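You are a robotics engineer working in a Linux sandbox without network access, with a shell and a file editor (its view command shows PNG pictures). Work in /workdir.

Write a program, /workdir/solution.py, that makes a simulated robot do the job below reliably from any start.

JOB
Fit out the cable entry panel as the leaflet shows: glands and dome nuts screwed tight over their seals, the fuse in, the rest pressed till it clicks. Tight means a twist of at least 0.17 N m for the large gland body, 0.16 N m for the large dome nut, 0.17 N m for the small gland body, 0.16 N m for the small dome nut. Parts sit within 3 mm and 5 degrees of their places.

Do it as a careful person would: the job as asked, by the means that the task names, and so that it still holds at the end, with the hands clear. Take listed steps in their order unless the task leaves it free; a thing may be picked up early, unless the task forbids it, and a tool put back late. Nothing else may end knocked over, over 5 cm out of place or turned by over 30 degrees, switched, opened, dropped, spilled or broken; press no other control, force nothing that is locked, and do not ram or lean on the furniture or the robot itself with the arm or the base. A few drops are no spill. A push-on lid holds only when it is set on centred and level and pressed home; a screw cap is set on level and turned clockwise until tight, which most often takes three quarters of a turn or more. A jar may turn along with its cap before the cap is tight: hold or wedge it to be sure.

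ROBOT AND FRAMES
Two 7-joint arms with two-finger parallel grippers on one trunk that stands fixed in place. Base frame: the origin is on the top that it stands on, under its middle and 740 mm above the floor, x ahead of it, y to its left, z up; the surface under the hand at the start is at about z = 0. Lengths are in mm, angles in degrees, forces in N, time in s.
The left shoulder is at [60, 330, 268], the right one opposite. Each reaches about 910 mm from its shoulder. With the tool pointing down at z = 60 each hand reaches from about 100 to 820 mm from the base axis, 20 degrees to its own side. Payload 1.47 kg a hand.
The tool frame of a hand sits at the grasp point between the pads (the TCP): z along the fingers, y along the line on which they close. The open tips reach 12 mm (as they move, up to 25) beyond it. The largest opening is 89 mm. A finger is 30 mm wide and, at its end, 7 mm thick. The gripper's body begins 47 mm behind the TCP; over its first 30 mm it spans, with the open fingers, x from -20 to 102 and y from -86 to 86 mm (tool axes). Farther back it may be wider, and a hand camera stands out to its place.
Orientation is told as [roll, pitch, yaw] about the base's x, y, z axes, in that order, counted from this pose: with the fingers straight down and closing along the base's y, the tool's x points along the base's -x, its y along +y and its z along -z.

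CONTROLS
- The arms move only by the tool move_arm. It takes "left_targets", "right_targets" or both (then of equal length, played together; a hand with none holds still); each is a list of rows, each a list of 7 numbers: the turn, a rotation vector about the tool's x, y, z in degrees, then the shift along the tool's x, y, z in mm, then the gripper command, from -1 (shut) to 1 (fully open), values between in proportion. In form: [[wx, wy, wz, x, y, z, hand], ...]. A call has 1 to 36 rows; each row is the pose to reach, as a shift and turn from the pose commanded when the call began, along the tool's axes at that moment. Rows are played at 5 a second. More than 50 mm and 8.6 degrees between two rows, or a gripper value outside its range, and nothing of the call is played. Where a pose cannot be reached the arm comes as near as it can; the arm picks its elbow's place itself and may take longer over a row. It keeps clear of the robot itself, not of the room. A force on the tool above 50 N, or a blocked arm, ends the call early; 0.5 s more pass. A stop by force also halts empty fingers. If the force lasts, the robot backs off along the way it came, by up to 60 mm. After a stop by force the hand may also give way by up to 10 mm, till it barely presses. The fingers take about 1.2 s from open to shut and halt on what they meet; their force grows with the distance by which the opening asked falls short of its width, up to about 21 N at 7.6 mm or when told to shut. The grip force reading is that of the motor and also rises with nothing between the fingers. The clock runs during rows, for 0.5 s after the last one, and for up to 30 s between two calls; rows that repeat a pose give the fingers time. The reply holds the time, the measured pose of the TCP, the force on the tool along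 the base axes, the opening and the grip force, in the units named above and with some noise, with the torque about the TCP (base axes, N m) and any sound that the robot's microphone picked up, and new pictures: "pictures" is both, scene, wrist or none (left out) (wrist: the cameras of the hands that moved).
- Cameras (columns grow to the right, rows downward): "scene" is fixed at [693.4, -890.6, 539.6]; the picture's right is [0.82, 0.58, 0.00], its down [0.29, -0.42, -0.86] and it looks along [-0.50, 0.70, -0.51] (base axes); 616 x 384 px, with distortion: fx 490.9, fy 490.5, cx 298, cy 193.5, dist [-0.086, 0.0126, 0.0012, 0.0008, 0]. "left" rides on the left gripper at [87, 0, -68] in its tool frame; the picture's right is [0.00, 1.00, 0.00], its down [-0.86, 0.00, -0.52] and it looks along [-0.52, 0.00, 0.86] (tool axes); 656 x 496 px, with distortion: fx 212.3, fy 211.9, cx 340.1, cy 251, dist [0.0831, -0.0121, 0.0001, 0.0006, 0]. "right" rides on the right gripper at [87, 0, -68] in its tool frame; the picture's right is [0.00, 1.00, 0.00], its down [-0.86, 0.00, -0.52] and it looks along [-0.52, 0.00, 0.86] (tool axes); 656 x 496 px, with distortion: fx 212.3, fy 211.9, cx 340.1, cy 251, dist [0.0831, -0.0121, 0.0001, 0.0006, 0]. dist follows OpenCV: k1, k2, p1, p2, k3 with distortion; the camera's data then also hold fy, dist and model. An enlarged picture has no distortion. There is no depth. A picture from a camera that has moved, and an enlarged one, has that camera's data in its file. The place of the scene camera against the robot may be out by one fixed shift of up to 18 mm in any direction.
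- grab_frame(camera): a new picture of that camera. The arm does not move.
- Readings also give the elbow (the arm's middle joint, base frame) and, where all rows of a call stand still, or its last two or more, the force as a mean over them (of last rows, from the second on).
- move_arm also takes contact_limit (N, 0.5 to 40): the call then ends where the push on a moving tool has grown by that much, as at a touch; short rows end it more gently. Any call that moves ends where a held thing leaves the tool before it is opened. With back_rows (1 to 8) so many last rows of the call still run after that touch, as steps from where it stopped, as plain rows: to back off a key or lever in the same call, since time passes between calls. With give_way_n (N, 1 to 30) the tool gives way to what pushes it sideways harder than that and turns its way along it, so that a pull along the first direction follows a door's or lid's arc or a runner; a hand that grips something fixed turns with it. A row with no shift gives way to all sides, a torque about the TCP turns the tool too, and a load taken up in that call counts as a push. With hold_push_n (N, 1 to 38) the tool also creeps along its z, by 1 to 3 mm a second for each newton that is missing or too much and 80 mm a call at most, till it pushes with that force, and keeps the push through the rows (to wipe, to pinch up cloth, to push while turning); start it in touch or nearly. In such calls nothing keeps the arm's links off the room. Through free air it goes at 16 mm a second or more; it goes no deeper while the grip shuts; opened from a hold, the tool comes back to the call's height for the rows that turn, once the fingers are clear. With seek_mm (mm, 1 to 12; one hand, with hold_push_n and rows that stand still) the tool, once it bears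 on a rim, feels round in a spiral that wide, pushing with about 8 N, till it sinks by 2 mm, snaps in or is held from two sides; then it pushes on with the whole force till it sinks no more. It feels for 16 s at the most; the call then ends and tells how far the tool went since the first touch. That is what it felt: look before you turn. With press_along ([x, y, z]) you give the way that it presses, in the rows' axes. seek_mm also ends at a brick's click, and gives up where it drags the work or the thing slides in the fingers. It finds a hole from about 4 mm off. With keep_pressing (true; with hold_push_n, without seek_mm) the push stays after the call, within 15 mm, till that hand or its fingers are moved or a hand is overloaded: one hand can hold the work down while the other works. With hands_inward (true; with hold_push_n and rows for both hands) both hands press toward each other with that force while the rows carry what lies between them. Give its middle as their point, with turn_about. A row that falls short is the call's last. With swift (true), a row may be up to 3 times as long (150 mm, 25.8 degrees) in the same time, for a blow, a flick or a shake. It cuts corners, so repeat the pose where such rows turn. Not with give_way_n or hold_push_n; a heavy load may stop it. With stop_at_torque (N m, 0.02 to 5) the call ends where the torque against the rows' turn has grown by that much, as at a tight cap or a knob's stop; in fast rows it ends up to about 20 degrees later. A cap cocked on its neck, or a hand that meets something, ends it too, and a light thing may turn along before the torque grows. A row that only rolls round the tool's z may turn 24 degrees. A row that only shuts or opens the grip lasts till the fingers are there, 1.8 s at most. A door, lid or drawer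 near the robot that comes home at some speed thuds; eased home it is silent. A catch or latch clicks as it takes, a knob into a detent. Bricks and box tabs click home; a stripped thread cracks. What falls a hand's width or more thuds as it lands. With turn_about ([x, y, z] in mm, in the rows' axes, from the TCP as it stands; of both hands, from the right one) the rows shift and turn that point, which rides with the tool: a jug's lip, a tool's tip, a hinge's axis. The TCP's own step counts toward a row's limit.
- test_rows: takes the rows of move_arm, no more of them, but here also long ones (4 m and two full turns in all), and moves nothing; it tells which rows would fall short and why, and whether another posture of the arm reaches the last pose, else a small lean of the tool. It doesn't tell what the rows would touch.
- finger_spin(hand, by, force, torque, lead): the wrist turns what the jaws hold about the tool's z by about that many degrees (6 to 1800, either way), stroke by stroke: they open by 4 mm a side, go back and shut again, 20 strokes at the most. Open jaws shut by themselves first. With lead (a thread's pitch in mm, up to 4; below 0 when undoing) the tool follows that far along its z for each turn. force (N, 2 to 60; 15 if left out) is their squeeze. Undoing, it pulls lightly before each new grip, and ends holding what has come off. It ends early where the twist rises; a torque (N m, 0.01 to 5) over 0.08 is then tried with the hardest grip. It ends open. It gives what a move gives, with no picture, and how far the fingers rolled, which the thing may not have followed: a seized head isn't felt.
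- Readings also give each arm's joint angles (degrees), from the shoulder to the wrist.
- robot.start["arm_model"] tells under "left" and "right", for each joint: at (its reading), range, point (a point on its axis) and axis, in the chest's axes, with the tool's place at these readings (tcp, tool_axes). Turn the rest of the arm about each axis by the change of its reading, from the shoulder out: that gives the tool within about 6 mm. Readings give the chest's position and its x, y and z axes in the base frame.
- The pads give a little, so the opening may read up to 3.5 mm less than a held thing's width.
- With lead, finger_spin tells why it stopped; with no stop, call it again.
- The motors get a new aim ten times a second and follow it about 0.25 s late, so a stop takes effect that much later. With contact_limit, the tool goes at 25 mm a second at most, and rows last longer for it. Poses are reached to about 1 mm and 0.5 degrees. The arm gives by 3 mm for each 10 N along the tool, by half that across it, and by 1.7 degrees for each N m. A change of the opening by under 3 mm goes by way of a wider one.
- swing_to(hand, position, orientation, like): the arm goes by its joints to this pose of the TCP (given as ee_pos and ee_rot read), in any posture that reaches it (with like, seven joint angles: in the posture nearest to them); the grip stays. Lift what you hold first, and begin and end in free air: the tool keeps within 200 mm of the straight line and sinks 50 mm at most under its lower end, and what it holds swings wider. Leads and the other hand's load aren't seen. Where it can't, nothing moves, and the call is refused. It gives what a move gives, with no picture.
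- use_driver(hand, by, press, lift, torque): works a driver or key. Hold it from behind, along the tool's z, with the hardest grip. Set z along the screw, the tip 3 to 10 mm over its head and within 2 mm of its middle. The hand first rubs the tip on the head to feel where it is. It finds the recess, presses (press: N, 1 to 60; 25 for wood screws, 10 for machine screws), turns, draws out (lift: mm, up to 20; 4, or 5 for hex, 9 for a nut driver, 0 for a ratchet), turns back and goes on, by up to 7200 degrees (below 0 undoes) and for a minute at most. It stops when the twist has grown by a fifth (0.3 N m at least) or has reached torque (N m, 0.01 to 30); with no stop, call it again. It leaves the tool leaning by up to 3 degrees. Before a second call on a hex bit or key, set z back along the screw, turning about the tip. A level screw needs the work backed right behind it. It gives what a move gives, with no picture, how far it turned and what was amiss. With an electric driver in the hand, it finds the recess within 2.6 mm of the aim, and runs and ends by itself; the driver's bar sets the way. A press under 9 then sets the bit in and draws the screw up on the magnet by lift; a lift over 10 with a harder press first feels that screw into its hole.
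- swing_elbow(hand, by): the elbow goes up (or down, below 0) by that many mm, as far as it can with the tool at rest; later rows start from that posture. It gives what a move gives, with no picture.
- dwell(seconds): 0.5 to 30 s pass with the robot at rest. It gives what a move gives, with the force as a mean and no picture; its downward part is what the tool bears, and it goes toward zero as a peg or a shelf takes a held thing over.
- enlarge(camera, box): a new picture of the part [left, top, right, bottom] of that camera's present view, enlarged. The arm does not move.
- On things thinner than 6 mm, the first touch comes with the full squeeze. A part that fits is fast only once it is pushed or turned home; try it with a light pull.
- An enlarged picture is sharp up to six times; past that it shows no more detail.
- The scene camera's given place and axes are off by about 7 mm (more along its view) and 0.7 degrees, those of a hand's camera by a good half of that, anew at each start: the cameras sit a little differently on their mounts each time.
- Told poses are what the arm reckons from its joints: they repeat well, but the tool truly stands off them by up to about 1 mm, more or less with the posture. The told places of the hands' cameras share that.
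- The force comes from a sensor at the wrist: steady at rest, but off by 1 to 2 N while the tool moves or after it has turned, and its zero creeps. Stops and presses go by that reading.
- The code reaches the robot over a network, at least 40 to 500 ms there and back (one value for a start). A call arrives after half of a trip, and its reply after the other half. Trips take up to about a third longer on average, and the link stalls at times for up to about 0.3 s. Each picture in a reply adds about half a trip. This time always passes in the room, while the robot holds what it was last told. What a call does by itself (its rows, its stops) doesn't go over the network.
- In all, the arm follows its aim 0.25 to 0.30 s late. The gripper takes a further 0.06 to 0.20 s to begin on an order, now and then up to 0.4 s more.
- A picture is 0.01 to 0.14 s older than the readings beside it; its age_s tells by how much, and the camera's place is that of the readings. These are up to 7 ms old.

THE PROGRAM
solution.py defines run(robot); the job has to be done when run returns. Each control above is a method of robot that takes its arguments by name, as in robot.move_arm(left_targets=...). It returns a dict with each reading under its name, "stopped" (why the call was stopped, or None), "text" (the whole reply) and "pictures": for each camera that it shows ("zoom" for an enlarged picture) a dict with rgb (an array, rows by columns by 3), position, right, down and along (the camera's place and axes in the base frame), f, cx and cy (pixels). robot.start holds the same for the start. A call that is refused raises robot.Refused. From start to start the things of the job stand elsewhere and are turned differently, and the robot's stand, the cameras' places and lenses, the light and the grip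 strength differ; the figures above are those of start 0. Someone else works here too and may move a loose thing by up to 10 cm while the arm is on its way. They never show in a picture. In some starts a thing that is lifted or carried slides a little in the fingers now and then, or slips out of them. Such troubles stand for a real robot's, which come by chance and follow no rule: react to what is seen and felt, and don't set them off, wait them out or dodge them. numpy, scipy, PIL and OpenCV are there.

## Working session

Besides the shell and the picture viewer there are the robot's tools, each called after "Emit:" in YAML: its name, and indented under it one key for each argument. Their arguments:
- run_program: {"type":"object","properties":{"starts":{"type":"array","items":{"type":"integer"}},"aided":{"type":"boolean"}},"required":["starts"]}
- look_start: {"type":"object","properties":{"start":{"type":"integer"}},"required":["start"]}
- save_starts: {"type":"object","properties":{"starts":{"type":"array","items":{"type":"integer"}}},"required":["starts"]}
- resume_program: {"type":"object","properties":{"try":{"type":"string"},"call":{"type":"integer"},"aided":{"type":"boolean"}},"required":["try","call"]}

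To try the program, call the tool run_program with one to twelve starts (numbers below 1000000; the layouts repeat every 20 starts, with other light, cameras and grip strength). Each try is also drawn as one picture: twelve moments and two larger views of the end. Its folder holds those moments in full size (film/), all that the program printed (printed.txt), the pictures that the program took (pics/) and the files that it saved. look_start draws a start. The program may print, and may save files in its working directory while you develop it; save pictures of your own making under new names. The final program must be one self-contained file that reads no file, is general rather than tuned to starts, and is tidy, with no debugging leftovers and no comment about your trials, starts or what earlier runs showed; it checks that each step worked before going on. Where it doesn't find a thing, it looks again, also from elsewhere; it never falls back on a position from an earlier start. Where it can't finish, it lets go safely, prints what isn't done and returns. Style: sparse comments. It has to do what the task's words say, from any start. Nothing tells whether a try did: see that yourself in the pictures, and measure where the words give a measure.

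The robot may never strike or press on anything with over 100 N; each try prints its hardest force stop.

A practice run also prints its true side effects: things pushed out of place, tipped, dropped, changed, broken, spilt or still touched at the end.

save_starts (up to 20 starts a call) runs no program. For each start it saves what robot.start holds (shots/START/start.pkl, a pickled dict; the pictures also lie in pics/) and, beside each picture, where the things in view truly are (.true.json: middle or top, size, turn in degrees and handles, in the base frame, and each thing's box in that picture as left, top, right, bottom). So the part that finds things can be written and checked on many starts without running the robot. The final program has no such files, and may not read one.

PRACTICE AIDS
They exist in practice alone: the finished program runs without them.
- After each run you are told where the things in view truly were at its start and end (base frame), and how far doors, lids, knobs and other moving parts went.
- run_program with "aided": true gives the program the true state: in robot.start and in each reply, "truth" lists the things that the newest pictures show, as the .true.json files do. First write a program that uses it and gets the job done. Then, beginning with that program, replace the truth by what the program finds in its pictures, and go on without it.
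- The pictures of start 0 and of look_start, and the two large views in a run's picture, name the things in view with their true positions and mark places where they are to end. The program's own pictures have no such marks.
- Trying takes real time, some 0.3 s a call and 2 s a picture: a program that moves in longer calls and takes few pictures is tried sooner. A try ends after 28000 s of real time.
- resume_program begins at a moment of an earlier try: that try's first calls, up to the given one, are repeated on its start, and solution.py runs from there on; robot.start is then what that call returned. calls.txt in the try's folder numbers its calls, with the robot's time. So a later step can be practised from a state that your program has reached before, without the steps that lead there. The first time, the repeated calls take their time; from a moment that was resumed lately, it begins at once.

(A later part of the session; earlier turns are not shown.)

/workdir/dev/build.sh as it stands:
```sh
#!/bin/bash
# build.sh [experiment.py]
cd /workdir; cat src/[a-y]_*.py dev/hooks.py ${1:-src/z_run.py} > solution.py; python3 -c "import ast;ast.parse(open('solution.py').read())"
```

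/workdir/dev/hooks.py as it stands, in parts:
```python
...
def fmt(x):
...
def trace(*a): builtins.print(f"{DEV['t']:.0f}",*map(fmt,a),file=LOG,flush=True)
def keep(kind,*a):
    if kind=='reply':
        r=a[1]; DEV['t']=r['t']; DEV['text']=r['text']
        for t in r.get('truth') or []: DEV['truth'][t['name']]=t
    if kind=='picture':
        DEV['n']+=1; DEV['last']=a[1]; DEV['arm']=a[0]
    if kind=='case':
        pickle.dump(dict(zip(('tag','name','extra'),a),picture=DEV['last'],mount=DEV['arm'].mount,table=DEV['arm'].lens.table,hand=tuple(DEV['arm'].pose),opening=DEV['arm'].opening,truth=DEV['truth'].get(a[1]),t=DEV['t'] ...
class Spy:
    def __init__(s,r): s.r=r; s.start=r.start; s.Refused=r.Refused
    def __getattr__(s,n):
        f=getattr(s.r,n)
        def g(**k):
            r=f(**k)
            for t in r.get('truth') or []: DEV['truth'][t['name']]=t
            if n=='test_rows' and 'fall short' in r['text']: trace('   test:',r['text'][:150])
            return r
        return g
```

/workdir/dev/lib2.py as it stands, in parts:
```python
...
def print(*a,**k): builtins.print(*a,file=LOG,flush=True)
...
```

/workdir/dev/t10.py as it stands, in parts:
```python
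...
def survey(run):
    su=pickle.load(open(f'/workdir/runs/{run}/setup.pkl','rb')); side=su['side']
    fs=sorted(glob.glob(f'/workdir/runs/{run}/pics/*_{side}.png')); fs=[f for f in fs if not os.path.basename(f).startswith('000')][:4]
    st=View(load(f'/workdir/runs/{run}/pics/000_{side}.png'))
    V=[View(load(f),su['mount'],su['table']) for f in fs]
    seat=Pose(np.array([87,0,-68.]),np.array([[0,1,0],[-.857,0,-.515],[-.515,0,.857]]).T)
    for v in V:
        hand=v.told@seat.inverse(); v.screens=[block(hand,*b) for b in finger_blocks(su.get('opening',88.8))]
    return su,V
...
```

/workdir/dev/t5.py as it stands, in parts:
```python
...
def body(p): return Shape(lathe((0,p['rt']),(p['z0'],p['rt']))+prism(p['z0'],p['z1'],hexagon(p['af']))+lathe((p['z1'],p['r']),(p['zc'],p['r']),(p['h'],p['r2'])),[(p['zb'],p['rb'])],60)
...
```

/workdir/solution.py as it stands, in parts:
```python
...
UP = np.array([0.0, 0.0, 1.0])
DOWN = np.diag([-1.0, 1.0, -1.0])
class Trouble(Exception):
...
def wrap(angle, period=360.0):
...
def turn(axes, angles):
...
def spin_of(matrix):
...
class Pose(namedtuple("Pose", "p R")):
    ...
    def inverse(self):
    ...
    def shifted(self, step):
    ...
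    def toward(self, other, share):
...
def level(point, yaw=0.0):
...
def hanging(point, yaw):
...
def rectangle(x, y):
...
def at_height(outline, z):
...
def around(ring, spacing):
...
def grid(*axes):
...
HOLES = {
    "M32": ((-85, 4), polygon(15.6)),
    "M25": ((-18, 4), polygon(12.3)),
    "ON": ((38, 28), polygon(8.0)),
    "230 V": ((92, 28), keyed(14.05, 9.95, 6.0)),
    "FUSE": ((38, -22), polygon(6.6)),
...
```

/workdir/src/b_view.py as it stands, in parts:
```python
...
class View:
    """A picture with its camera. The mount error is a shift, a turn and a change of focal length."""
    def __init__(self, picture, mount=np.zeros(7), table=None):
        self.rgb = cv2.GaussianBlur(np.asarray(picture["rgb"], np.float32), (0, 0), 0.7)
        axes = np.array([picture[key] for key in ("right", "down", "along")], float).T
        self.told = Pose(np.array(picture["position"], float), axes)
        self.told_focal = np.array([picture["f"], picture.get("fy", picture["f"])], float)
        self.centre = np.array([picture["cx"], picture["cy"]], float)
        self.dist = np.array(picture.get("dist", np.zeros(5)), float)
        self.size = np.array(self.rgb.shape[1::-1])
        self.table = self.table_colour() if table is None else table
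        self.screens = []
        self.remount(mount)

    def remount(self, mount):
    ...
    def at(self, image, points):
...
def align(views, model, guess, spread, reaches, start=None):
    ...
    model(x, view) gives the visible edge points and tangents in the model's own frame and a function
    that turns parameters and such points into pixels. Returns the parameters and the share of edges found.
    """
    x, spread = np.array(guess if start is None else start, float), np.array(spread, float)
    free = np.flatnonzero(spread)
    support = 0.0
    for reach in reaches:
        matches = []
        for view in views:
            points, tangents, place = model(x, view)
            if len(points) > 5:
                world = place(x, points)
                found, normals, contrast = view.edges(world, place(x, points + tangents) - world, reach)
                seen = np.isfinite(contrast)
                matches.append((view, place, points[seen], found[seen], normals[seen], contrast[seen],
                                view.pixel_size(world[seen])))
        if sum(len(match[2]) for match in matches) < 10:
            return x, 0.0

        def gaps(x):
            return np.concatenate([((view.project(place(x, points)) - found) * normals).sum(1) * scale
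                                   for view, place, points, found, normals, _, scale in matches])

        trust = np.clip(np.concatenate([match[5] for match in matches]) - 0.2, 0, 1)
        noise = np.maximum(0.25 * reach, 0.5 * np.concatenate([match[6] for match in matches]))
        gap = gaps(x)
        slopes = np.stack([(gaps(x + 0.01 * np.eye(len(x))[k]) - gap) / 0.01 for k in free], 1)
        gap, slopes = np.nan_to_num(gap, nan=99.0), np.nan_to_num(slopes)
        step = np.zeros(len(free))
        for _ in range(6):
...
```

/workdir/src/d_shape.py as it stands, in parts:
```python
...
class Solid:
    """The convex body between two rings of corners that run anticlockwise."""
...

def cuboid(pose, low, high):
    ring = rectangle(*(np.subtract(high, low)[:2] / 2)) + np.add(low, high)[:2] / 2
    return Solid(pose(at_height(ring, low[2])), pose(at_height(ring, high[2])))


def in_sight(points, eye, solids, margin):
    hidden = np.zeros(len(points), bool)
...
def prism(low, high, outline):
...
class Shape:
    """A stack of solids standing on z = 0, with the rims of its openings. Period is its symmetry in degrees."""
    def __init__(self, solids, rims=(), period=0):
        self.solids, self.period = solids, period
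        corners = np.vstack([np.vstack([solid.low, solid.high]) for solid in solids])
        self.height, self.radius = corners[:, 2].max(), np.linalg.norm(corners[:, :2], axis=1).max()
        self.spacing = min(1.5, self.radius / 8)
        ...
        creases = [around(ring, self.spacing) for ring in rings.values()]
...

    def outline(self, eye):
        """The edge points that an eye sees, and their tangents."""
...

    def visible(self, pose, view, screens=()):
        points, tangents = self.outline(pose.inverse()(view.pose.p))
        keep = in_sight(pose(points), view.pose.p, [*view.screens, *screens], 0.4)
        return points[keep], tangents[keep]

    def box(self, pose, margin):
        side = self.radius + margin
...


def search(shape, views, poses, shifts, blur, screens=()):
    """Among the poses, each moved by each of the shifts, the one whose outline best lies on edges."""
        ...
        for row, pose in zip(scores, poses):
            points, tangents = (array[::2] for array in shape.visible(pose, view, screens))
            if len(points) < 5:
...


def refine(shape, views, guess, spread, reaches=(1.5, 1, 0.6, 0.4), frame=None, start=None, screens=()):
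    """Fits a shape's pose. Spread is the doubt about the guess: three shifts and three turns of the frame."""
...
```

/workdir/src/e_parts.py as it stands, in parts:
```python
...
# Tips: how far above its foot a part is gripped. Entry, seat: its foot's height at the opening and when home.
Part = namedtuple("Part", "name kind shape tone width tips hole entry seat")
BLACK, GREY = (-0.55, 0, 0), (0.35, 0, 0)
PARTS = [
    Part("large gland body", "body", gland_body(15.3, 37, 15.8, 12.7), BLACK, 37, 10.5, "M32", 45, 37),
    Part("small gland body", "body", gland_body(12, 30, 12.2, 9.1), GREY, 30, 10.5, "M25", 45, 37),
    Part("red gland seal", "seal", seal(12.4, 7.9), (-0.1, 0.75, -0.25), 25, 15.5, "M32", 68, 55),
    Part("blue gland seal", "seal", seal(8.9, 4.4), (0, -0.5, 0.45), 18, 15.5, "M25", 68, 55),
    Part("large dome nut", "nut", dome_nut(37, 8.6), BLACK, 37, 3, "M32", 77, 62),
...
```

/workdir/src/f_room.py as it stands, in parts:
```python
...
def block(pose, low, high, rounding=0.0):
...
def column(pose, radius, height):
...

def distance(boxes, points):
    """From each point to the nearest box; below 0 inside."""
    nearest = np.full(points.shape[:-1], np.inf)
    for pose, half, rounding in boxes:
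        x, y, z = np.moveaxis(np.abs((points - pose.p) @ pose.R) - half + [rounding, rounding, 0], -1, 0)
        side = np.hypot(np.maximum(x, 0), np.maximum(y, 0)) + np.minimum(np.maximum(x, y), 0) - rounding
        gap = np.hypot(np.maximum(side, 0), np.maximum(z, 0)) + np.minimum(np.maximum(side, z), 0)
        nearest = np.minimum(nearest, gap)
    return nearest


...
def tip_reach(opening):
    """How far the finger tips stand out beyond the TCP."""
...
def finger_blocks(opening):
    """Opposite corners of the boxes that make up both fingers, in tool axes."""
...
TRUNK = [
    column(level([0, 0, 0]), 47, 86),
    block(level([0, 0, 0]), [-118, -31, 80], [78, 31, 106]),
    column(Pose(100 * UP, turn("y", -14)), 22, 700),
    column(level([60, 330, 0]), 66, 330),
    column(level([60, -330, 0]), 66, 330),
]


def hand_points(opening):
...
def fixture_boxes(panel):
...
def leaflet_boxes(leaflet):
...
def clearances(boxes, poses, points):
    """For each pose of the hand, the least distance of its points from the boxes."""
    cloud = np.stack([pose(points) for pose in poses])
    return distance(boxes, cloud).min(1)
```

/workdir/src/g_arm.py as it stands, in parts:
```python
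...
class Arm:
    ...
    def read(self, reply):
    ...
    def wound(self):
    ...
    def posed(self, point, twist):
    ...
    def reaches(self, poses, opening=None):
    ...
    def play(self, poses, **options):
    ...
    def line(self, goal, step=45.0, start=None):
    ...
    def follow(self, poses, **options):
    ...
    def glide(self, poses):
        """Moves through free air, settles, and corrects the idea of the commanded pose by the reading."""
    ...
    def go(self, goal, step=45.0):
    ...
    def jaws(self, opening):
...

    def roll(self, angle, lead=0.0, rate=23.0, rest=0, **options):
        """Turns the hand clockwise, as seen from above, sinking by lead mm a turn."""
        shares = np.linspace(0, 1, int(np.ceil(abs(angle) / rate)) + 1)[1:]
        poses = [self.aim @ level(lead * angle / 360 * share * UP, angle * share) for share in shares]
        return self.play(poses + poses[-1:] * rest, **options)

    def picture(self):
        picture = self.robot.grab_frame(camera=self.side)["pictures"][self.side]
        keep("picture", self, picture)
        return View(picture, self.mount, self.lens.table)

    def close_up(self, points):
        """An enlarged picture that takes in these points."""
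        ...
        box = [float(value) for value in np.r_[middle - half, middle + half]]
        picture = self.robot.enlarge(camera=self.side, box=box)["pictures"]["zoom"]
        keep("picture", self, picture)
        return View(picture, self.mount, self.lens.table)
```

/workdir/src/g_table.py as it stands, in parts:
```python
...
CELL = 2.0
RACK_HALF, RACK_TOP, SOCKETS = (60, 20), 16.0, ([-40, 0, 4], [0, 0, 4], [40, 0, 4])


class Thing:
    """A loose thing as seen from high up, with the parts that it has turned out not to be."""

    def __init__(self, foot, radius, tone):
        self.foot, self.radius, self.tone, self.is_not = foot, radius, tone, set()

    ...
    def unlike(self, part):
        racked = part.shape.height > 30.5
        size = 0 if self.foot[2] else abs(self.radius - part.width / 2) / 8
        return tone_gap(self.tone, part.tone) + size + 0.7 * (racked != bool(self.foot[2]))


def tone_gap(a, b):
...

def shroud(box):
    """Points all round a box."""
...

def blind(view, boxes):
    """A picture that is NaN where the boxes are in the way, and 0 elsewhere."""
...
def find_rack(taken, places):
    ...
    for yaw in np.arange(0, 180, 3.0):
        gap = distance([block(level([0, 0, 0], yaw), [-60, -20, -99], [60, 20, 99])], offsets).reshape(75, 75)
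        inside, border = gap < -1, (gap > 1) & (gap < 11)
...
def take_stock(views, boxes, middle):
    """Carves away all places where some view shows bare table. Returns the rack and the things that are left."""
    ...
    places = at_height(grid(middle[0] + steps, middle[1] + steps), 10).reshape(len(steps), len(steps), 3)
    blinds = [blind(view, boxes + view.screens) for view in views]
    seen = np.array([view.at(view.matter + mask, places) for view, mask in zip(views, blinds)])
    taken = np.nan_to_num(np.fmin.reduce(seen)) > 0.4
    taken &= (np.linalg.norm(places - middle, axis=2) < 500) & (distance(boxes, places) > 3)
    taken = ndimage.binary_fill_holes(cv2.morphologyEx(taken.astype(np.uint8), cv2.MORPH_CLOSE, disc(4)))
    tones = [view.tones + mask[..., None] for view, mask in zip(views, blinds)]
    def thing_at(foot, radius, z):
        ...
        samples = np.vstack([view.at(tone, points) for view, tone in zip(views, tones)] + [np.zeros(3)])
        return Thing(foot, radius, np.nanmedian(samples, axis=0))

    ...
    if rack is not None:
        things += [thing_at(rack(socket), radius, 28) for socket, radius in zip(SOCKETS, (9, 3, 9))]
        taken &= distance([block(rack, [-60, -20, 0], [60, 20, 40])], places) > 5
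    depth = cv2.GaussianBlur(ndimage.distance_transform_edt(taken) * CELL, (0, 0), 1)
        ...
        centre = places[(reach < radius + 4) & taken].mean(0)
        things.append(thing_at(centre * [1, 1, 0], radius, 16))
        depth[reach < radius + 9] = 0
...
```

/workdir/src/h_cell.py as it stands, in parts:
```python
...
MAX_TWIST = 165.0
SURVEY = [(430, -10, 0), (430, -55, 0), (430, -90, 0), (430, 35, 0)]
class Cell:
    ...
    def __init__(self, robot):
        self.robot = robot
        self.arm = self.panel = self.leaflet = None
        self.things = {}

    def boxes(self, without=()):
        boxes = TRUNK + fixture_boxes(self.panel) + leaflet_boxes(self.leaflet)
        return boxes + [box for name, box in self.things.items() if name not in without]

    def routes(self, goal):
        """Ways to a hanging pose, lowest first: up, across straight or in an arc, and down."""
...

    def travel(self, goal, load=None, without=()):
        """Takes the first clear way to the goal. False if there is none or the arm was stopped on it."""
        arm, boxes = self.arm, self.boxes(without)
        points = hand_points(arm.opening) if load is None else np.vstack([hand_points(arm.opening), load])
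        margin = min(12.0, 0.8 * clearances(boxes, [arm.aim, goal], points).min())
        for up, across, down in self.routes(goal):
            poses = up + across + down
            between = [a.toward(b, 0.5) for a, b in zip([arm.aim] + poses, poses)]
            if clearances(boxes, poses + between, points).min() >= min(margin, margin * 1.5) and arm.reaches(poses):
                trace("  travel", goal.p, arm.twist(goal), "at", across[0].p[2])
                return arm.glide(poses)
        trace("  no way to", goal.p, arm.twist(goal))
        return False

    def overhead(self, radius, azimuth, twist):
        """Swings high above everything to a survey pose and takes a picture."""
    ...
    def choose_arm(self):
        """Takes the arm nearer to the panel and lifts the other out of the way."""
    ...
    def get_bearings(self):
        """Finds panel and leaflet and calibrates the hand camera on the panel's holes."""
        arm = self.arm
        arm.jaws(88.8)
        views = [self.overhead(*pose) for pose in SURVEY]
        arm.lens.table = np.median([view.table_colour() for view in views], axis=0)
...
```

```bash
cd /workdir && python3 - <<'E'
def sub(f,a,b,n=1):
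    s=open(f).read(); assert s.count(a)>=1,(f,a); open(f,'w').write(s.replace(a,b))
# shapes
sub('src/d_shape.py','''    def box(self, pose, margin):''','''    def across(self, angle):
        """Its width between jaws that are turned against it by this angle."""
        return np.ptp(self.corners @ turn("z", angle)[:, 1])

    def placed(self, pose):
        return [Solid(pose(solid.low), pose(solid.high)) for solid in self.solids]

    def box(self, pose, margin):''')
sub('src/d_shape.py','''        corners = np.vstack([np.vstack([solid.low, solid.high]) for solid in solids])
        self.height, self.radius = corners[:, 2].max(), np.linalg.norm(corners[:, :2], axis=1).max()''','''        self.corners = np.vstack([np.vstack([solid.low, solid.high]) for solid in solids])
        self.height, self.radius = self.corners[:, 2].max(), np.linalg.norm(self.corners[:, :2], axis=1).max()''')
sub('src/d_shape.py','''def cuboid(pose, low, high):
    ring = rectangle(*(np.subtract(high, low)[:2] / 2)) + np.add(low, high)[:2] / 2
    return Solid(pose(at_height(ring, low[2])), pose(at_height(ring, high[2])))


''','')
sub('src/d_shape.py','''    def visible(self, pose, view, screens=()):
        points, tangents = self.outline(pose.inverse()(view.pose.p))
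        keep = in_sight(pose(points), view.pose.p, [*view.screens, *screens], 0.4)''','''    def visible(self, pose, view):
        points, tangents = self.outline(pose.inverse()(view.pose.p))
        keep = in_sight(pose(points), view.pose.p, view.screens, 0.4)''')
sub('src/d_shape.py',', screens=()):','):')
sub('src/d_shape.py',', view, screens)',', view)')
# room
sub('src/f_room.py','''def distance(boxes, points):
    """From each point to the nearest box; below 0 inside."""
    nearest = np.full(points.shape[:-1], np.inf)
    for pose, half, rounding in boxes:
        x, y, z = np.moveaxis(np.abs((points - pose.p) @ pose.R) - half + [rounding, rounding, 0], -1, 0)
        side = np.hypot(np.maximum(x, 0), np.maximum(y, 0)) + np.minimum(np.maximum(x, y), 0) - rounding
        gap = np.hypot(np.maximum(side, 0), np.maximum(z, 0)) + np.minimum(np.maximum(side, z), 0)
        nearest = np.minimum(nearest, gap)
    return nearest
''','''def solid_of(box):
    return Solid(*(box.pose(at_height(rectangle(*box.half[:2]), side * box.half[2])) for side in (-1, 1)))


def distance(box, points):
    """From each point to the box; below 0 inside."""
    pose, half, rounding = box
    x, y, z = np.moveaxis(np.abs((points - pose.p) @ pose.R) - half + [rounding, rounding, 0], -1, 0)
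    side = np.hypot(np.maximum(x, 0), np.maximum(y, 0)) + np.minimum(np.maximum(x, y), 0) - rounding
    return np.hypot(np.maximum(side, 0), np.maximum(z, 0)) + np.minimum(np.maximum(side, z), 0)
''')
sub('src/f_room.py','''    """For each pose of the hand, the least distance of its points from the boxes."""
    cloud = np.stack([pose(points) for pose in poses])
    return distance(boxes, cloud).min(1)''','''    """The least distance of the hand's points from each box (rows) in each pose (columns)."""
    cloud = np.stack([pose(points) for pose in poses])
    return np.array([distance(box, cloud).min(1) for box in boxes])''')
sub('src/f_room.py','''    column(level([60, 330, 0]), 66, 330),
    column(level([60, -330, 0]), 66, 330),
]''','''    column(level([60, 330, 0]), 66, 330),
    column(level([60, -330, 0]), 66, 330),
    column(level([0, 335, 0]), 48, 90),
    column(level([0, -335, 0]), 48, 90),
]''')
# table
sub('src/g_table.py','''    def __init__(self, foot, radius, tone):
        self.foot, self.radius, self.tone, self.is_not = foot, radius, tone, set()''','''    def __init__(self, foot, radius, tone, doubt):
        self.foot, self.radius, self.tone, self.doubt = foot, radius, tone, doubt
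        self.is_not = set()''')
sub('src/g_table.py','''abs(self.radius - part.width / 2) / 8
        return tone_gap(self.tone, part.tone) + size + 0.7 * (racked != bool(self.foot[2]))''','''abs(self.radius - 0.45 * part.shape.across(0)) / 6
        return tone_gap(self.tone, part.tone) + size + (racked != bool(self.foot[2])) + self.doubt''')
sub('src/g_table.py','distance([block(level([0, 0, 0], yaw), [-60, -20, -99], [60, 20, 99])], offsets)','distance(block(level([0, 0, 0], yaw), [-60, -20, -99], [60, 20, 99]), offsets)')
sub('src/g_table.py','''blind(view, boxes + view.screens)''','''blind(view, boxes + view.fingers)''')
sub('src/g_table.py','''    taken &= (np.linalg.norm(places - middle, axis=2) < 500) & (distance(boxes, places) > 3)
''','''    taken &= (np.linalg.norm(places - middle, axis=2) < 500) & (places[..., 0] > -90)
    for box in boxes:
        taken[taken] = distance(box, places[taken]) > 3
''')
sub('src/g_table.py','''        return Thing(foot, radius, np.nanmedian(samples, axis=0))''','''        doubt = max(0.0, np.linalg.norm(foot - middle) - 380, 20 - foot[0]) / 60
        return Thing(foot, radius, np.nanmedian(samples, axis=0), doubt)''')
sub('src/g_table.py','''thing_at(rack(socket), radius, 28) for socket, radius in zip(SOCKETS, (9, 3, 9))]
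        taken &= distance([block(rack, [-60, -20, 0], [60, 20, 40])], places) > 5''','''thing_at(rack(socket), radius, 30) for socket, radius in zip(SOCKETS, (8, 3, 8))]
        taken &= distance(rack_box(rack), places) > 5''')
sub('src/g_table.py','''RACK_HALF, RACK_TOP, SOCKETS = (60, 20), 16.0, ([-40, 0, 4], [0, 0, 4], [40, 0, 4])
''','''RACK = Shape(prism(0, 16, rectangle(60, 20)), period=180)
SOCKETS = ([-40, 0, 4], [0, 0, 4], [40, 0, 4])
''')
sub('src/g_table.py','''def shroud(box):''','''def rack_box(rack):
    return block(rack, [-60, -20, 0], [60, 20, 15.8])


def shroud(box):''')
sub('src/g_table.py','thing_at(centre * [1, 1, 0], radius, 16)','thing_at(centre * [1, 1, 0], radius, 18)')
# parts: drop width
s=open('src/e_parts.py').read()
import re
s=s.replace('tone width tips','tone tips')
s=re.sub(r'(BLACK|GREY|\)), (37|30|25|18|22|28|20|6|16), ([\d.]+), "',r'\1, \3, "',s)
open('src/e_parts.py','w').write(s)
# view / arm
sub('src/b_view.py','        self.screens = []\n','        self.hand, self.fingers, self.screens = None, [], []\n')
sub('src/g_arm.py','''    def picture(self):
        picture = self.robot.grab_frame(camera=self.side)["pictures"][self.side]
        keep("picture", self, picture)
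        return View(picture, self.mount, self.lens.table)
''','''    def view_of(self, picture):
        keep("picture", self, picture)
        view = View(picture, self.mount, self.lens.table)
        view.hand = view.told @ self.seat.inverse()
        view.fingers = [block(view.hand, *corners) for corners in finger_blocks(self.opening)]
        return view

    def picture(self):
        return self.view_of(self.robot.grab_frame(camera=self.side)["pictures"][self.side])
''')
sub('src/g_arm.py','''        picture = self.robot.enlarge(camera=self.side, box=box)["pictures"]["zoom"]
        keep("picture", self, picture)
        return View(picture, self.mount, self.lens.table)''','''        return self.view_of(self.robot.enlarge(camera=self.side, box=box)["pictures"]["zoom"])''')
sub('src/g_arm.py','''    def roll(self, angle, lead=0.0, rate=23.0, rest=0, **options):
        """Turns the hand clockwise, as seen from above, sinking by lead mm a turn."""
        shares = np.linspace(0, 1, int(np.ceil(abs(angle) / rate)) + 1)[1:]
        poses = [self.aim @ level(lead * angle / 360 * share * UP, angle * share) for share in shares]
        return self.play(poses + poses[-1:] * rest, **options)
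''','''    def lower(self, depth, limit, step=1.0):
        """Goes straight down. False if it met more than limit newtons on the way."""
        poses = self.line(self.aim.shifted(-depth * UP), step)
        return self.follow(poses + poses[-1:], contact_limit=limit)

    def lift(self, height, step=30.0):
        return self.go(self.aim.shifted(height * UP), step)

    def roll(self, angle, lead=0.0, rate=23.0, rest=0, **options):
        """Turns the hand clockwise, as seen from above, sinking by lead mm a turn."""
        shares = np.linspace(0, 1, int(np.ceil(abs(angle) / rate)) + 1)[1:]
        poses = [self.aim @ level(lead * angle / 360 * share * UP, angle * share) for share in shares]
        return self.follow(poses + poses[-1:] * rest, **options)
''')
# cell
sub('src/h_cell.py','''        self.arm = self.panel = self.leaflet = None
        self.things = {}

    def boxes(self, without=()):
        boxes = TRUNK + fixture_boxes(self.panel) + leaflet_boxes(self.leaflet)
        return boxes + [box for name, box in self.things.items() if name not in without]
''','''        self.arm = self.panel = self.leaflet = self.rack = None
        self.things = []
        self.fitted = []

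    def fixtures(self):
        return TRUNK + fixture_boxes(self.panel) + leaflet_boxes(self.leaflet)

    def boxes(self, without=None):
        """All obstacles, but for one loose thing or what is fitted in one hole."""
        boxes = self.fixtures() + [thing.box() for thing in self.things if thing is not without]
        boxes += [column(pose, part.shape.radius, part.shape.height) for part, pose in self.fitted if part.hole != without]
        return boxes if self.rack is None else boxes + [rack_box(self.rack)]

    def look(self, points, without=None):
        """A close-up of the points that knows what may hide them."""
        view = self.arm.close_up(points)
        boxes = view.fingers + ([] if self.rack is None else [rack_box(self.rack)])
        view.screens = [solid_of(box) for box in boxes + fixture_boxes(self.panel.shifted(-0.6 * UP))[:2]]
        for part, pose in self.fitted:
            if part is not without and np.linalg.norm(pose.p - points.mean(0)) < 90:
                view.screens += part.shape.placed(pose)
        return view

    def handiest(self, hands, opening, without=None, twist=None):
        """The hand poses that leave room all round, in order of how much, and of how little the wrist must turn."""
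        arm, boxes, points = self.arm, self.boxes(without), hand_points(opening)
        gaps = np.min([clearances(boxes, [hand.shifted(z * UP) for hand in hands], points) for z in (0, 40, 90)], axis=0)
        twists = np.array([arm.twist(hand) for hand in hands])
        cost = (np.clip(8 - gaps, 0, None) ** 2).sum(0) + np.abs(twists - (arm.wound() if twist is None else twist)) / 40
        cost += np.clip(np.abs(twists) - 135, 0, None) / 5 if twist is None else 0
        # The robot itself refuses what would touch its own body.
        possible = (gaps[len(TRUNK):].min(0) > 0.3) & (np.abs(twists) <= MAX_TWIST)
        return [hands[k] for k in np.argsort(cost) if possible[k]]
''')
sub('src/h_cell.py','''    def travel(self, goal, load=None, without=()):
        """Takes the first clear way to the goal. False if there is none or the arm was stopped on it."""
        arm, boxes = self.arm, self.boxes(without)
        points = hand_points(arm.opening) if load is None else np.vstack([hand_points(arm.opening), load])
        margin = min(12.0, 0.8 * clearances(boxes, [arm.aim, goal], points).min())
        for up, across, down in self.routes(goal):
            poses = up + across + down
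            between = [a.toward(b, 0.5) for a, b in zip([arm.aim] + poses, poses)]
            if clearances(boxes, poses + between, points).min() >= min(margin, margin * 1.5) and arm.reaches(poses):
                trace("  travel", goal.p, arm.twist(goal), "at", across[0].p[2])
                return arm.glide(poses)
        trace("  no way to", goal.p, arm.twist(goal))
        return False
''','''    def way_to(self, goal, load=None, onward=None):
        """The first clear way to the goal from which the arm can also go on straight to the onward pose."""
        arm, boxes = self.arm, self.boxes()
        points = hand_points(arm.opening) if load is None else np.vstack([hand_points(arm.opening), load])
        ends = clearances(boxes, [arm.aim, goal], points).min(1)
        margins = np.minimum(12.0, ends - 0.25 * np.abs(ends) - 0.5)
        sequel = [] if onward is None else arm.line(onward, start=goal)
        refusals = 0
        for up, across, down in self.routes(goal):
            poses = up + across + down
            between = [a.toward(b, 0.5) for a, b in zip([arm.aim] + poses, poses)]
            if (clearances(boxes, poses + between, points).min(1) >= margins).all():
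                if arm.reaches(poses + sequel):
                    trace("  way to", goal.p, arm.twist(goal), "at", across[0].p[2])
                    return poses
                refusals += 1
                if refusals > 5:
                    break
        trace("  no way to", goal.p, arm.twist(goal), refusals)
        return None

    def travel(self, goal, onward=None):
        way = self.way_to(goal, onward=onward)
        return way is not None and self.arm.glide(way)
''')
sub('src/h_cell.py','''        arm.jaws(88.8)
        views''','''        arm.jaws(0)
        views''')
sub('src/h_cell.py','''                for view in views:
                    view.remount(arm.mount)
                return views
        raise Trouble("the hand camera could not be calibrated")''','''                for view in views:
                    view.remount(arm.mount)
                return self.take_in(views)
        raise Trouble("the hand camera could not be calibrated")

    def take_in(self, views):
        self.rack, self.things = None, []
        self.rack, self.things = take_stock(views, self.boxes(), self.panel.p)
        trace("stock", len(self.things), [(thing.foot[:2].round(), round(thing.radius)) for thing in self.things])

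    def survey(self, poses):
        self.arm.lift(max(0.0, 340 - self.arm.aim.p[2]), 45)
        self.arm.jaws(0)
        self.take_in([self.overhead(*pose) for pose in poses])''')
E
cat > src/i_job.py <<'E'


# ---------------------------------------------------------------- the job

PITCH = 1.5
TIGHT = 0.36
OTHER_SURVEY = [(330, 30, 60), (330, -20, 60), (330, -65, 60), (380, -100, -40), (520, -45, -90), (520, 0, -60)]


class Setback(Exception):
    """A step went wrong in a way that starting over with the part may mend."""


def tone_of(shape, pose, view):
    top = shape.solids[-1].high
    return np.nanmedian(view.at(view.tones, pose(around(top * [0.85, 0.85, 1], 1.5)[0])), axis=0)


def recognise(part, view, foot, reach):
    """The pose of the part if it stands upright near this place, and how well it agrees with the view."""
    shape, steps = part.shape, np.linspace(-reach, reach, 2 * int(reach / 0.9) + 1)
    poses = [level(foot, yaw) for yaw in np.arange(0, shape.period or 1, 6)]
    pose, _ = search(shape, [view], poses, grid(steps, steps, [0]), 0.7)
    pose, support = refine(shape, [view], pose, [2, 2, 0.5, 0, 0, 4 if shape.period else 0])
    return pose, support if tone_gap(tone_of(shape, pose, view), part.tone) < 1.6 else 0.0


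class Job(Cell):
    def __init__(self, robot):
        super().__init__(robot)
        self.held = self.origin = None
        self.width = 0.0

    # ------------------------------------------------------------ fetching

    def hover(self, thing, part):
        """Brings the camera as nearly over the thing as it can go and looks at it."""
        arm = self.arm
        width = part.shape.across(0)
        grip = thing.foot + (part.tips + tip_reach(width)) * UP
        hands = self.handiest([arm.posed(grip, twist) for twist in range(-165, 166, 15)], width + 12, thing)
        others = [arm.posed(grip, twist) for twist in (0, 60, -60, 120, -120)]
        for hand in hands[:4] + others:
            for offset, z in ((87, 125), (87, 175), (45, 135), (45, 200)):
                goal = Pose(np.r_[hand([-offset, 0, 0])[:2], z], hand.R)
                clear = clearances(self.boxes(), [goal], hand_points(arm.opening)).min() > 12
                if clear and abs(arm.twist(goal) - arm.twist(hand)) < 60 and self.travel(goal):
                    side = 66 if thing.radius < 4 else 36
                    return self.look(thing.foot + grid([-side, side], [-side, side], [0, 32]))
        return None

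    def examine(self, thing, part):
        """The part's pose and the view of it if the thing is that part. Notes what else it is or is not."""
        view = self.hover(thing, part)
        thing.is_not.add(part.name)
        if view is None:
            return None, None
        reach = 9.0
        if thing.foot[2] and thing.radius < 4:
            steps = np.arange(-6, 6.1)
            rack, _ = search(RACK, [view], [self.rack @ level([0, 0, 0], yaw) for yaw in range(-4, 5)],
                             grid(steps, steps, [0]), 1.0)
            thing.foot, reach = rack(SOCKETS[1]), 2.0
        done = [fitted.name for fitted, _ in self.fitted]
        kin = [other for other in PARTS if other.name not in done and other.kind != "fuse"
               and tone_gap(other.tone, part.tone) < 0.6 and part.kind != "fuse"] or [part]
        results = [recognise(other, view, thing.foot, reach) for other in kin]
        best = int(np.argmax([support for _, support in results]))
        pose, support = results[best]
        trace(" examine", thing.foot, [(other.name, result[1]) for other, result in zip(kin, results)], truth(kin[best], pose))
        keep("case", "high", part.name, thing.foot)
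        if support < 0.4:
            return None, None
        thing.foot, thing.radius = np.r_[pose.p[:2], thing.foot[2]], kin[best].shape.radius - 2
        thing.is_not, thing.doubt = {other.name for other in PARTS if other is not kin[best]}, -5.0
        return (pose, view) if kin[best] is part else (None, view)

    def find(self, part):
        """Goes through the likely things; surveys the table anew when they turn out to be elsewhere."""
        for survey in (None, SURVEY, OTHER_SURVEY):
            if survey:
                self.survey(survey)
            for thing in sorted(self.things, key=lambda thing: thing.unlike(part))[:6]:
                if part.name not in thing.is_not and thing.unlike(part) < 3.5:
                    pose, view = self.examine(thing, part)
                    if pose is not None:
                        return thing, pose, view
                    if view is None and not survey:
                        break
        raise Trouble(f"the {part.name} was not found standing on the table")

    def grips(self, part, pose, thing):
        """Hand poses for gripping the part, best first, each with the yaw that the part then takes in the fingers."""
        shape = part.shape
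        squares = {0: [range(0, 360, 15)], 60: [range(0, 360, 60)], 360: [(0, 180), (90, 270)]}[shape.period]
        for skews in ((0,), (-10, 10), (-20, 20)) if shape.period else ((0,),):
            for angles in squares:
                width = shape.across(angles[0])
                point = np.r_[pose.p[:2], thing.foot[2] + part.tips + tip_reach(width)]
                opening = shape.across(angles[0] + skews[0]) + 11
                hands = [hanging(point, pose.yaw + angle + skew) for angle in angles for skew in skews]
                for hand in self.handiest(hands, opening, thing):
                    angle = min(angles, key=lambda angle: abs(wrap(hand.yaw - pose.yaw - angle)))
                    seated = hanging(self.hole(part).p, self.panel.yaw + angle)
                    if shape.period < 360 or abs(self.arm.twist(seated)) < MAX_TWIST - 5:
                        yield hand, angle, width, opening

    def fetch(self, part):
        arm, shape = self.arm, part.shape
        thing, pose, high = self.find(part)
        for hand, angle, width, opening in self.grips(part, pose, thing):
            rise = shape.height + 12 - part.tips
            if abs(arm.asked - opening) > 1:
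                arm.jaws(opening)
            if self.travel(hand.shifted(rise * UP), onward=hand):
                break
        else:
            raise Trouble(f"the {part.name} is out of reach")
        low = self.look(shape.box(pose, 5))
        spread = [1.5, 1.5, 0.7, 0, 0, 2 if shape.period else 0]
        pose, _ = refine(shape, [high, low], pose, spread)
        still, support = refine(shape, [low], pose, [0.6, 0.6, 0.3, 0, 0, spread[5] / 2])
        trace(" low", support, still.p - pose.p, truth(part, still))
        keep("case", "low", part.name, tuple(pose))
        if support < 0.3:
            raise Setback("it is no longer where it was seen")
        hand = Pose(np.r_[still.p[:2], hand.p[2]], hand.R)
        arm.go(hand.shifted((rise - 8) * UP))
        if not arm.lower(arm.aim.p[2] - hand.p[2], 6, 3):
            arm.lift(rise)
            raise Setback("the fingers met something beside it")
        arm.jaws(0)
        arm.play([arm.aim])
        if not -4 < arm.opening - width < 1.5 or arm.opening < 1.5:
            arm.jaws(opening)
            arm.lift(rise)
            raise Setback("the fingers did not close on it")
        held = arm.pose.inverse() @ level(still.p, arm.pose.yaw - angle)
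        self.held, self.origin, self.width = Pose(held.p * [1, 0, 1], held.R), thing, width
        self.things.remove(thing)

    # ------------------------------------------------------------ bringing it to its place

    def hole(self, part):
        return self.panel @ level([*HOLES[part.hole][0], 0])

    def check_grip(self):
        if self.arm.opening < max(self.width - 5, 1.5):
            self.held = None
            raise Setback("it slipped out of the fingers")

    def carry(self, part, poses):
        """Takes the held part to the first of these poses that it can, about 10 mm over its opening."""
        arm = self.arm
        for _ in range(3):
            for pose in poses:
                hand = pose @ self.held.inverse()
                above = hand.shifted((part.entry + 10 - part.seat) * UP)
                way = self.way_to(above, self.held(part.shape.corners), hand)
                if way is not None:
                    break
            else:
                raise Trouble(f"the place of the {part.name} is out of reach")
            arrived = arm.glide(way)
            self.check_grip()
            if arrived:
                return pose
        raise Setback("the arm was stopped on the way")

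    def seats(self, part):
        """The ways in which the part can sit in its place, handiest first."""
        arm, hole = self.arm, self.hole(part)
        point = np.r_[hole.p[:2], part.seat]
        if part.shape.period == 360:
            return [level(point, hole.yaw)]
        offset = level([0, 0, 0]) @ Pose(np.zeros(3), DOWN) @ self.held
        poses = [level(point, arm.posed(point, twist).yaw + offset.yaw) for twist in range(-150, 151, 15)]
        hands = [pose @ self.held.inverse() for pose in poses]
        hands = self.handiest(hands, self.width + 10, part.hole, 150 if part.shape.period else None)
        return [hand @ self.held for hand in hands]

    def line_up(self, part, seat):
        """Measures the part in the fingers and the opening under it in one view. Returns the seat as seen."""
        arm, shape = self.arm, part.shape
        stack = [(other, pose) for other, pose in self.fitted if other.hole == part.hole]
        base, base_pose = stack[0] if stack else (None, self.hole(part))
        socket = base.shape if stack else Shape(prism(-0.02, 0, HOLES[part.hole][1]))
        points = np.vstack([shape.box(arm.pose @ self.held, 4), socket.box(base_pose, 2)])
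        view = self.look(points, base)
        spread = [0.8, 0.4, 0.4, 0.7, 2, 2 if shape.period else 0]
        pose, support = refine(shape, [view], view.hand @ self.held, spread, frame=view.hand @ level(self.held.p))
        change = self.held.inverse() @ view.hand.inverse() @ pose
        trace(" in hand", support, (view.hand.inverse() @ pose).p - self.held.p, spin_of(change.R), truth(part, pose))
        keep("case", "held", part.name, (tuple(self.held), tuple(base_pose)))
        self.held = view.hand.inverse() @ pose
        view.screens += shape.placed(pose)
        found, support = refine(socket, [view], base_pose, [0.5, 0.5, 0, 0, 0, 2 if socket.period else 0], (1, 0.6, 0.4))
        trace(" socket", support, found.p - base_pose.p, found.p - self.hole(part).p)
        return level(np.r_[(found.p if support > 0.3 else seat.p)[:2], part.seat], seat.yaw)

    def foot_height(self):
        return (self.arm.pose @ self.held).p[2]

    def insert(self, part):
        """Lowers the held part into or onto its place, as far as it goes without turning. Returns its seat."""
        arm = self.arm
        start = {"body": 5.0, "nut": 5.0}.get(part.kind, 0.0)
        seat = self.carry(part, self.seats(part))
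        for attempt in range(4):
            seat = self.line_up(part, seat)
            hand = seat @ self.held.inverse()
            arm.go(hand.shifted((part.entry + 3 - part.seat) * UP))
            arm.sounds.clear()
            goal = hand.p[2] + start + {"body": -1.5, "nut": -1.5, "seal": 0.3, "snap": -1.5, "fuse": 1.5}[part.kind]
            arm.lower(arm.aim.p[2] - goal, 8 if part.kind in ("seal", "snap") else 4.5)
            self.check_grip()
            proud = self.foot_height() - part.seat - start
            trace(" inserted", proud, arm.sounds)
            if proud < {"body": 1.5, "nut": 0.9, "seal": 3, "snap": 3, "fuse": 4}[part.kind]:
                return seat
            arm.go(hand.shifted((part.entry + 10 - part.seat) * UP), 10)
            self.check_grip()
        raise Setback("it does not go into its place")

    def let_go(self, rest):
        """Takes the push off the part and opens the fingers."""
        arm = self.arm
        push = arm.force[2] - rest[2]
        if push > 3:
            arm.play([arm.aim.shifted(max(1.2, 0.3 * push) * UP)] * 2)
        arm.jaws(self.width + 10)
        self.held = None

    # ------------------------------------------------------------ making it fast

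    def inspect(self, part, guess, rises, yaws=(0,)):
        """The pose of a part in its place, which may stand higher or be turned; None if it is not there."""
        shape = part.shape
        view = self.look(np.vstack([shape.box(guess.shifted(rise * UP), 4) for rise in (min(rises), max(rises))]))
        poses = [guess @ level([0, 0, 0], yaw) for yaw in yaws]
        pose, _ = search(shape, [view], poses, np.outer(rises, UP), 0.5)
        pose, support = refine(shape, [view], pose, [0.25, 0.25, 1.5, 0, 0, 3 if shape.period else 0], (1, 0.6, 0.4))
        trace(" inspect", support, pose, "proud", pose.p[2] - part.seat, truth(part, pose))
        keep("case", "placed", part.name, tuple(guess))
        return pose if support > 0.3 else None

    def wind(self, part, seat):
        """With open fingers, turns the hand back and sets it square on the flats. Returns the part's pose."""
        arm = self.arm
        foot = arm.aim.p[2] - part.tips - tip_reach(self.width)
        guess = level(np.r_[seat.p[:2], foot], arm.aim.yaw)
        arm.roll(-60 * ((155 - arm.wound()) // 60), rest=1)
        pose = self.inspect(part, guess, np.arange(-3, 5, 0.4), range(-30, 30, 4))
        if pose is None:
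            raise Setback("it is not in its place")
        yaw = arm.aim.yaw + wrap(pose.yaw - arm.aim.yaw, 60) - 0.5
        yaw -= 60 * (arm.wound() + yaw - arm.aim.yaw > MAX_TWIST)
        arm.go(hanging(np.r_[seat.p[:2], pose.p[2] + part.tips + tip_reach(self.width)], yaw))
        return pose

    def tighten(self, part):
        """Turns on in small steps with the hardest grip until the twist at rest shows that it is tight."""
        arm = self.arm
        arm.play([arm.aim] * 2)
        rest = arm.moment[2]
        arm.jaws(0)
        for _ in range(12):
            arm.roll(1.0 if part.kind == "body" else 3.0, PITCH, rest=2)
            if arm.moment[2] - rest >= TIGHT:
                return True
        return False

    def screw(self, part, seat):
        arm = self.arm
        start = arm.aim @ self.held
        turns = [level(-PITCH * angle / 360 * UP, -angle) for angle in range(8, 121, 8)]
        arm.play([start @ step @ self.held.inverse() for step in turns], stop_at_torque=0.5)
        arm.jaws(self.width + 11)
        self.held = None
        resisted = False
        for _ in range(14):
            pose = self.wind(part, seat)
            proud = pose.p[2] - part.seat
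            tight = resisted and self.tighten(part)
            if not tight:
                arm.jaws(self.width - 3)
                stroke = min(arm.wound() + 150, 300)
                resisted = not arm.roll(stroke, PITCH, 23 if proud > 2 else 9, rest=1, stop_at_torque=0.25)
                resisted |= arm.opening > self.width
            arm.jaws(self.width + 11)
            if tight:
                if proud > 1.8:
                    raise Trouble(f"the {part.name} binds before it is down")
                return level(seat.p, arm.pose.yaw)
        raise Trouble(f"the {part.name} does not get tight")

    def press(self, part, seat, force):
        """Presses the top of the part with the finger tips."""
        arm = self.arm
        opening = max(0.0, 2 * np.linalg.norm(part.shape.solids[-1].high[:, :2], axis=1).min() - 11)
        arm.jaws(opening)
        top = part.seat + part.shape.height + tip_reach(opening)
        arm.lower(arm.aim.p[2] - top + 5, force)
        trace(" pressed", arm.pose.p[2] - top, arm.sounds)

    def clicked(self):
        sounds = [sound for sound in self.arm.sounds if sound in ("snap", "pop")]
        return sounds[-1:] == ["snap"]

    def seat_it(self, part, seat, rest):
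        """Lets go of a part that is pushed in, and presses it until it is seen and heard to be home."""
        arm = self.arm
        self.let_go(rest)
        above = hanging(np.r_[seat.p[:2], part.seat + part.shape.height + 14 + tip_reach(0)], arm.aim.yaw)
        for force in (10, 18, 28, None):
            arm.go(above, 15)
            pose = self.inspect(part, seat, np.arange(-3, 10, 0.4))
            if pose is None:
                raise Setback("it is not in its place")
            if pose.p[2] - part.seat < 1.5 and (part.kind != "snap" or self.clicked()):
                return seat
            if force:
                self.press(part, seat, force)
        raise Trouble(f"the {part.name} does not go home")

    def fit(self, part):
        for _ in range(5):
            try:
                trace("=====", part.name)
                self.fetch(part)
                rest = self.arm.force
                seat = self.insert(part)
                pose = self.screw(part, seat) if part.kind in ("body", "nut") else self.seat_it(part, seat, rest)
                self.fitted.append((part, pose))
                self.arm.lift(max(0.0, part.seat + part.shape.height + 40 - self.arm.aim.p[2]))
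                return
            except Setback as setback:
                trace("SETBACK", part.name, setback)
                print(f"{part.name}: {setback}; trying again")
                self.put_back(part)
                self.survey(SURVEY)
        raise Trouble(f"the {part.name} could not be fitted")

    def put_back(self, part):
        """Sets a held part down where it came from."""
        arm = self.arm
        if self.held is None:
            return
        for twist in (0, 45, -45, 90, -90, 135, -135):
            pose = level(self.origin.foot, arm.posed(self.origin.foot, twist).yaw)
            hand = pose @ self.held.inverse()
            way = self.way_to(hand.shifted(40 * UP), self.held(part.shape.corners), hand)
            if way is not None and self.handiest([hand], self.width + 10) and arm.glide(way):
                arm.lower(42, 5, 2)
                arm.jaws(self.width + 10)
                self.held = None
                arm.lift(50)
                return
        raise Trouble(f"the {part.name} could not be put down")
E
cat > src/z_run.py <<'E'


def run(robot):
    robot = Spy(robot)  # dev
    job = Job(robot)
    try:
        job.choose_arm()
        job.get_bearings()
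        keep("setup", job)
        for part in PARTS:
            job.fit(part)
    except (Trouble, robot.Refused) as trouble:
        trace("TROUBLE", trouble)
        print(f"Stopped: {trouble}")
    if job.arm is not None:
        job.arm.lift(max(0.0, 220 - job.arm.aim.p[2]))
    done = [part.name for part, _ in job.fitted]
    missing = [part.name for part in PARTS if part.name not in done]
    print("Not done: " + ", ".join(missing) if missing else "The panel is fitted out.")
    keep("end", job)
E
python3 - <<'E'
s=open('/workdir/dev/hooks.py').read()
s=s.replace("class Spy:","""    if kind=='setup':
        c=a[0]; arm=c.arm
        pickle.dump(dict(mount=arm.mount,panel=tuple(c.panel),leaflet=tuple(c.leaflet),truth=dict(DEV['truth']),side=arm.side,table=arm.lens.table,opening=0),open('setup.pkl','wb'))
    if kind=='end' and 'END' in globals(): END(a[0])
def truth(part,pose):
    t=DEV['truth'].get(part.name)
    if not t or DEV.get('seen',{}).get(part.name)!=DEV['n']: return ''
    h=t['size'][2]; e=pose([0,0,h/2])-t['centre']
    return f"TRUTH e{fmt(e)} foot{t['foot_top_z'][0]} yaw{t['yaw']} eyaw{wrap(pose.yaw-t['yaw'],part.shape.period or 1e-9):.1f} tilt{t['tilt']}"
class Spy:""")
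s=s.replace("for t in r.get('truth') or []: DEV['truth'][t['name']]=t\n            if n==","for t in r.get('truth') or []: DEV['truth'][t['name']]=t; DEV.setdefault('seen',{})[t['name']]=DEV['n']+(n in('enlarge','grab_frame'))\n            if n==")
open('/workdir/dev/hooks.py','w').write(s)
E
grep -n "Part(" src/e_parts.py; sed -i 's/v.screens=\[block(hand/v.fingers=[block(hand/' dev/t10.py; cd dev; python3 t10.py '017_start1*'; cd ..; dev/build.sh; python3 -m pyflakes solution.py 2>&1 | head
```

```text
30:    Part("large gland body", "body", gland_body(15.3, 37, 15.8, 12.7), BLACK, 10.5, "M32", 45, 37),
31:    Part("small gland body", "body", gland_body(12, 30, 12.2, 9.1), GREY, 10.5, "M25", 45, 37),
32:    Part("red gland seal", "seal", seal(12.4, 7.9), (-0.1, 0.75, -0.25), 15.5, "M32", 68, 55),
33:    Part("blue gland seal", "seal", seal(8.9, 4.4), (0, -0.5, 0.45), 15.5, "M25", 68, 55),
34:    Part("large dome nut", "nut", dome_nut(37, 8.6), BLACK, 3, "M32", 77, 62),
35:    Part("small dome nut", "nut", dome_nut(30, 5.0), GREY, 3, "M25", 77, 62),
36:    Part("green indicator", "snap", Shape(lathe((0, 7.7), (20, 7.7), (20, 11), (28, 11), (28, 9.3), (34, 9.3), (37, 7))),
38:    Part("mains inlet", "snap", inlet(), BLACK, 19.5, "230 V", 45, 28),
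39:    Part("fuse holder", "snap", Shape(lathe((0, 6.3), (20, 6.3), (20, 10), (30.7, 10)), [(30.2, 3.4)]),
41:    Part("white grommet", "snap", Shape(lathe((0, 10.7), (7, 10.7), (7, 15), (15, 15), (17, 13)), [(17, 6.9), (16, 5.9)]),
43:    Part("fuse", "fuse", Shape(lathe((0, 3.1), (31.5, 3.1))), GREY, 24, "FUSE", 56, 31),
44:    Part("fuse cap", "snap", Shape(lathe((0, 8), (13, 8), (14, 7))), (0.1, 0.5, -0.6), 3.5, "FUSE", 63, 56),
017_start1 1.2s 2mm#1u0.4r16 2mm#2u0.6r15 1mm#0u1.2r15 2mm#0u0.4r8 0mm#0u0.3r16 1mm#0u0.6r16 2mm#0u1.7r8 6mm#0u0.6r9 2mm#0u0.4r8 1mm#0u0.4r15 2mm#0u0.2r3 1mm#0u2.2r10
     extra [('[59.0,88.0]', 7, np.float64(1.6)), ('[100.0,400.0]', 5, np.float64(2.2)), ('[-69.0,357.0]', 5, np.float64(3.9)), ('[121.0,385.0]', 5, np.float64(2.5)), ('[41.0,43.0]', 5, np.float64(2.3)), ('[86.0,405.0]', 5, np.float64(2.2))] 18
017_start11 1.0s 2mm#1u0.8r15 2mm#0u0.5r14 2mm#0u1.1r14 1mm#0u0.6r7 2mm#0u0.5r15 1mm#1u0.6r15 3mm#0u1.6r8 5mm#1u0.8r12 4mm#0u0.8r8 1mm#0u0.5r14 2mm#0u0.3r3 1mm#0u1.7r9
     extra [('[83.0,-592.0]', 7, np.float64(4.0))] 13
017_start14 1.1s 2mm#1u0.5r16 1mm#2u0.7r16 0mm#0u1.6r16 2mm#0u0.5r8 0mm#0u0.4r17 1mm#1u0.6r16 4mm#0u1.6r8 6mm#0u0.5r13 3mm#0u0.4r8 2mm#1u0.7r15 4mm#0u0.3r3 1mm#0u2.5r10
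     extra [('[319.0,347.0]', 8, np.float64(2.1)), ('[30.0,117.0]', 7, np.float64(1.5)), ('[348.0,361.0]', 6, np.float64(2.2))] 15
017_start17 1.0s 2mm#1u0.5r16 0mm#0u0.6r15 1mm#0u1.0r14 1mm#0u0.4r8 1mm#0u0.4r17 0mm#2u0.7r15 4mm#0u1.6r8 4mm#0u0.6r13 2mm#0u0.3r8 1mm#1u0.5r15 4mm#0u0.3r3 1mm#0u2.0r10
     extra [] 12
python3.13: No module named pyflakes
```

```bash
cd /workdir && sed -i 's/thing_at(centre \* \[1, 1, 0\], radius, 18)/thing_at(centre * [1, 1, 0], radius, 12)/' src/g_table.py && (cd dev; python3 t10.py '017_start1*') && dev/build.sh
```

```text
017_start1 1.1s 2mm#1u0.4r16 2mm#2u0.6r15 1mm#0u1.2r15 2mm#0u0.5r8 0mm#0u0.4r16 1mm#0u0.6r16 2mm#0u1.7r8 6mm#2u1.1r9 2mm#0u0.4r8 1mm#0u0.4r15 2mm#0u0.2r3 1mm#0u1.4r10
     extra [('[59.0,88.0]', 7, np.float64(2.8)), ('[100.0,400.0]', 5, np.float64(2.2)), ('[-69.0,357.0]', 5, np.float64(3.9)), ('[121.0,385.0]', 5, np.float64(2.5)), ('[41.0,43.0]', 5, np.float64(2.3)), ('[86.0,405.0]', 5, np.float64(2.2))] 18
017_start11 1.0s 2mm#1u0.8r15 2mm#0u0.6r14 2mm#0u1.3r14 1mm#0u0.8r7 2mm#0u0.5r15 1mm#1u0.6r15 3mm#0u1.6r8 5mm#2u1.3r12 4mm#0u0.8r8 1mm#0u0.5r14 2mm#0u0.3r3 1mm#0u0.9r9
     extra [('[83.0,-592.0]', 7, np.float64(4.0))] 13
017_start14 1.1s 2mm#1u0.5r16 1mm#2u0.8r16 0mm#0u1.6r16 2mm#0u0.6r8 0mm#0u0.3r17 1mm#0u0.5r16 4mm#0u1.6r8 6mm#0u0.6r13 3mm#0u0.4r8 2mm#0u0.6r15 4mm#0u0.3r3 1mm#0u1.6r10
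     extra [('[319.0,347.0]', 8, np.float64(2.1)), ('[30.0,117.0]', 7, np.float64(1.8)), ('[348.0,361.0]', 6, np.float64(2.1))] 15
017_start17 1.0s 2mm#1u0.6r16 0mm#2u0.7r15 1mm#0u1.3r14 1mm#0u0.6r8 1mm#0u0.3r17 0mm#0u0.5r15 4mm#0u1.6r8 4mm#0u0.9r13 2mm#0u0.3r8 1mm#0u0.5r15 4mm#0u0.3r3 1mm#0u1.4r10
     extra [] 12
```

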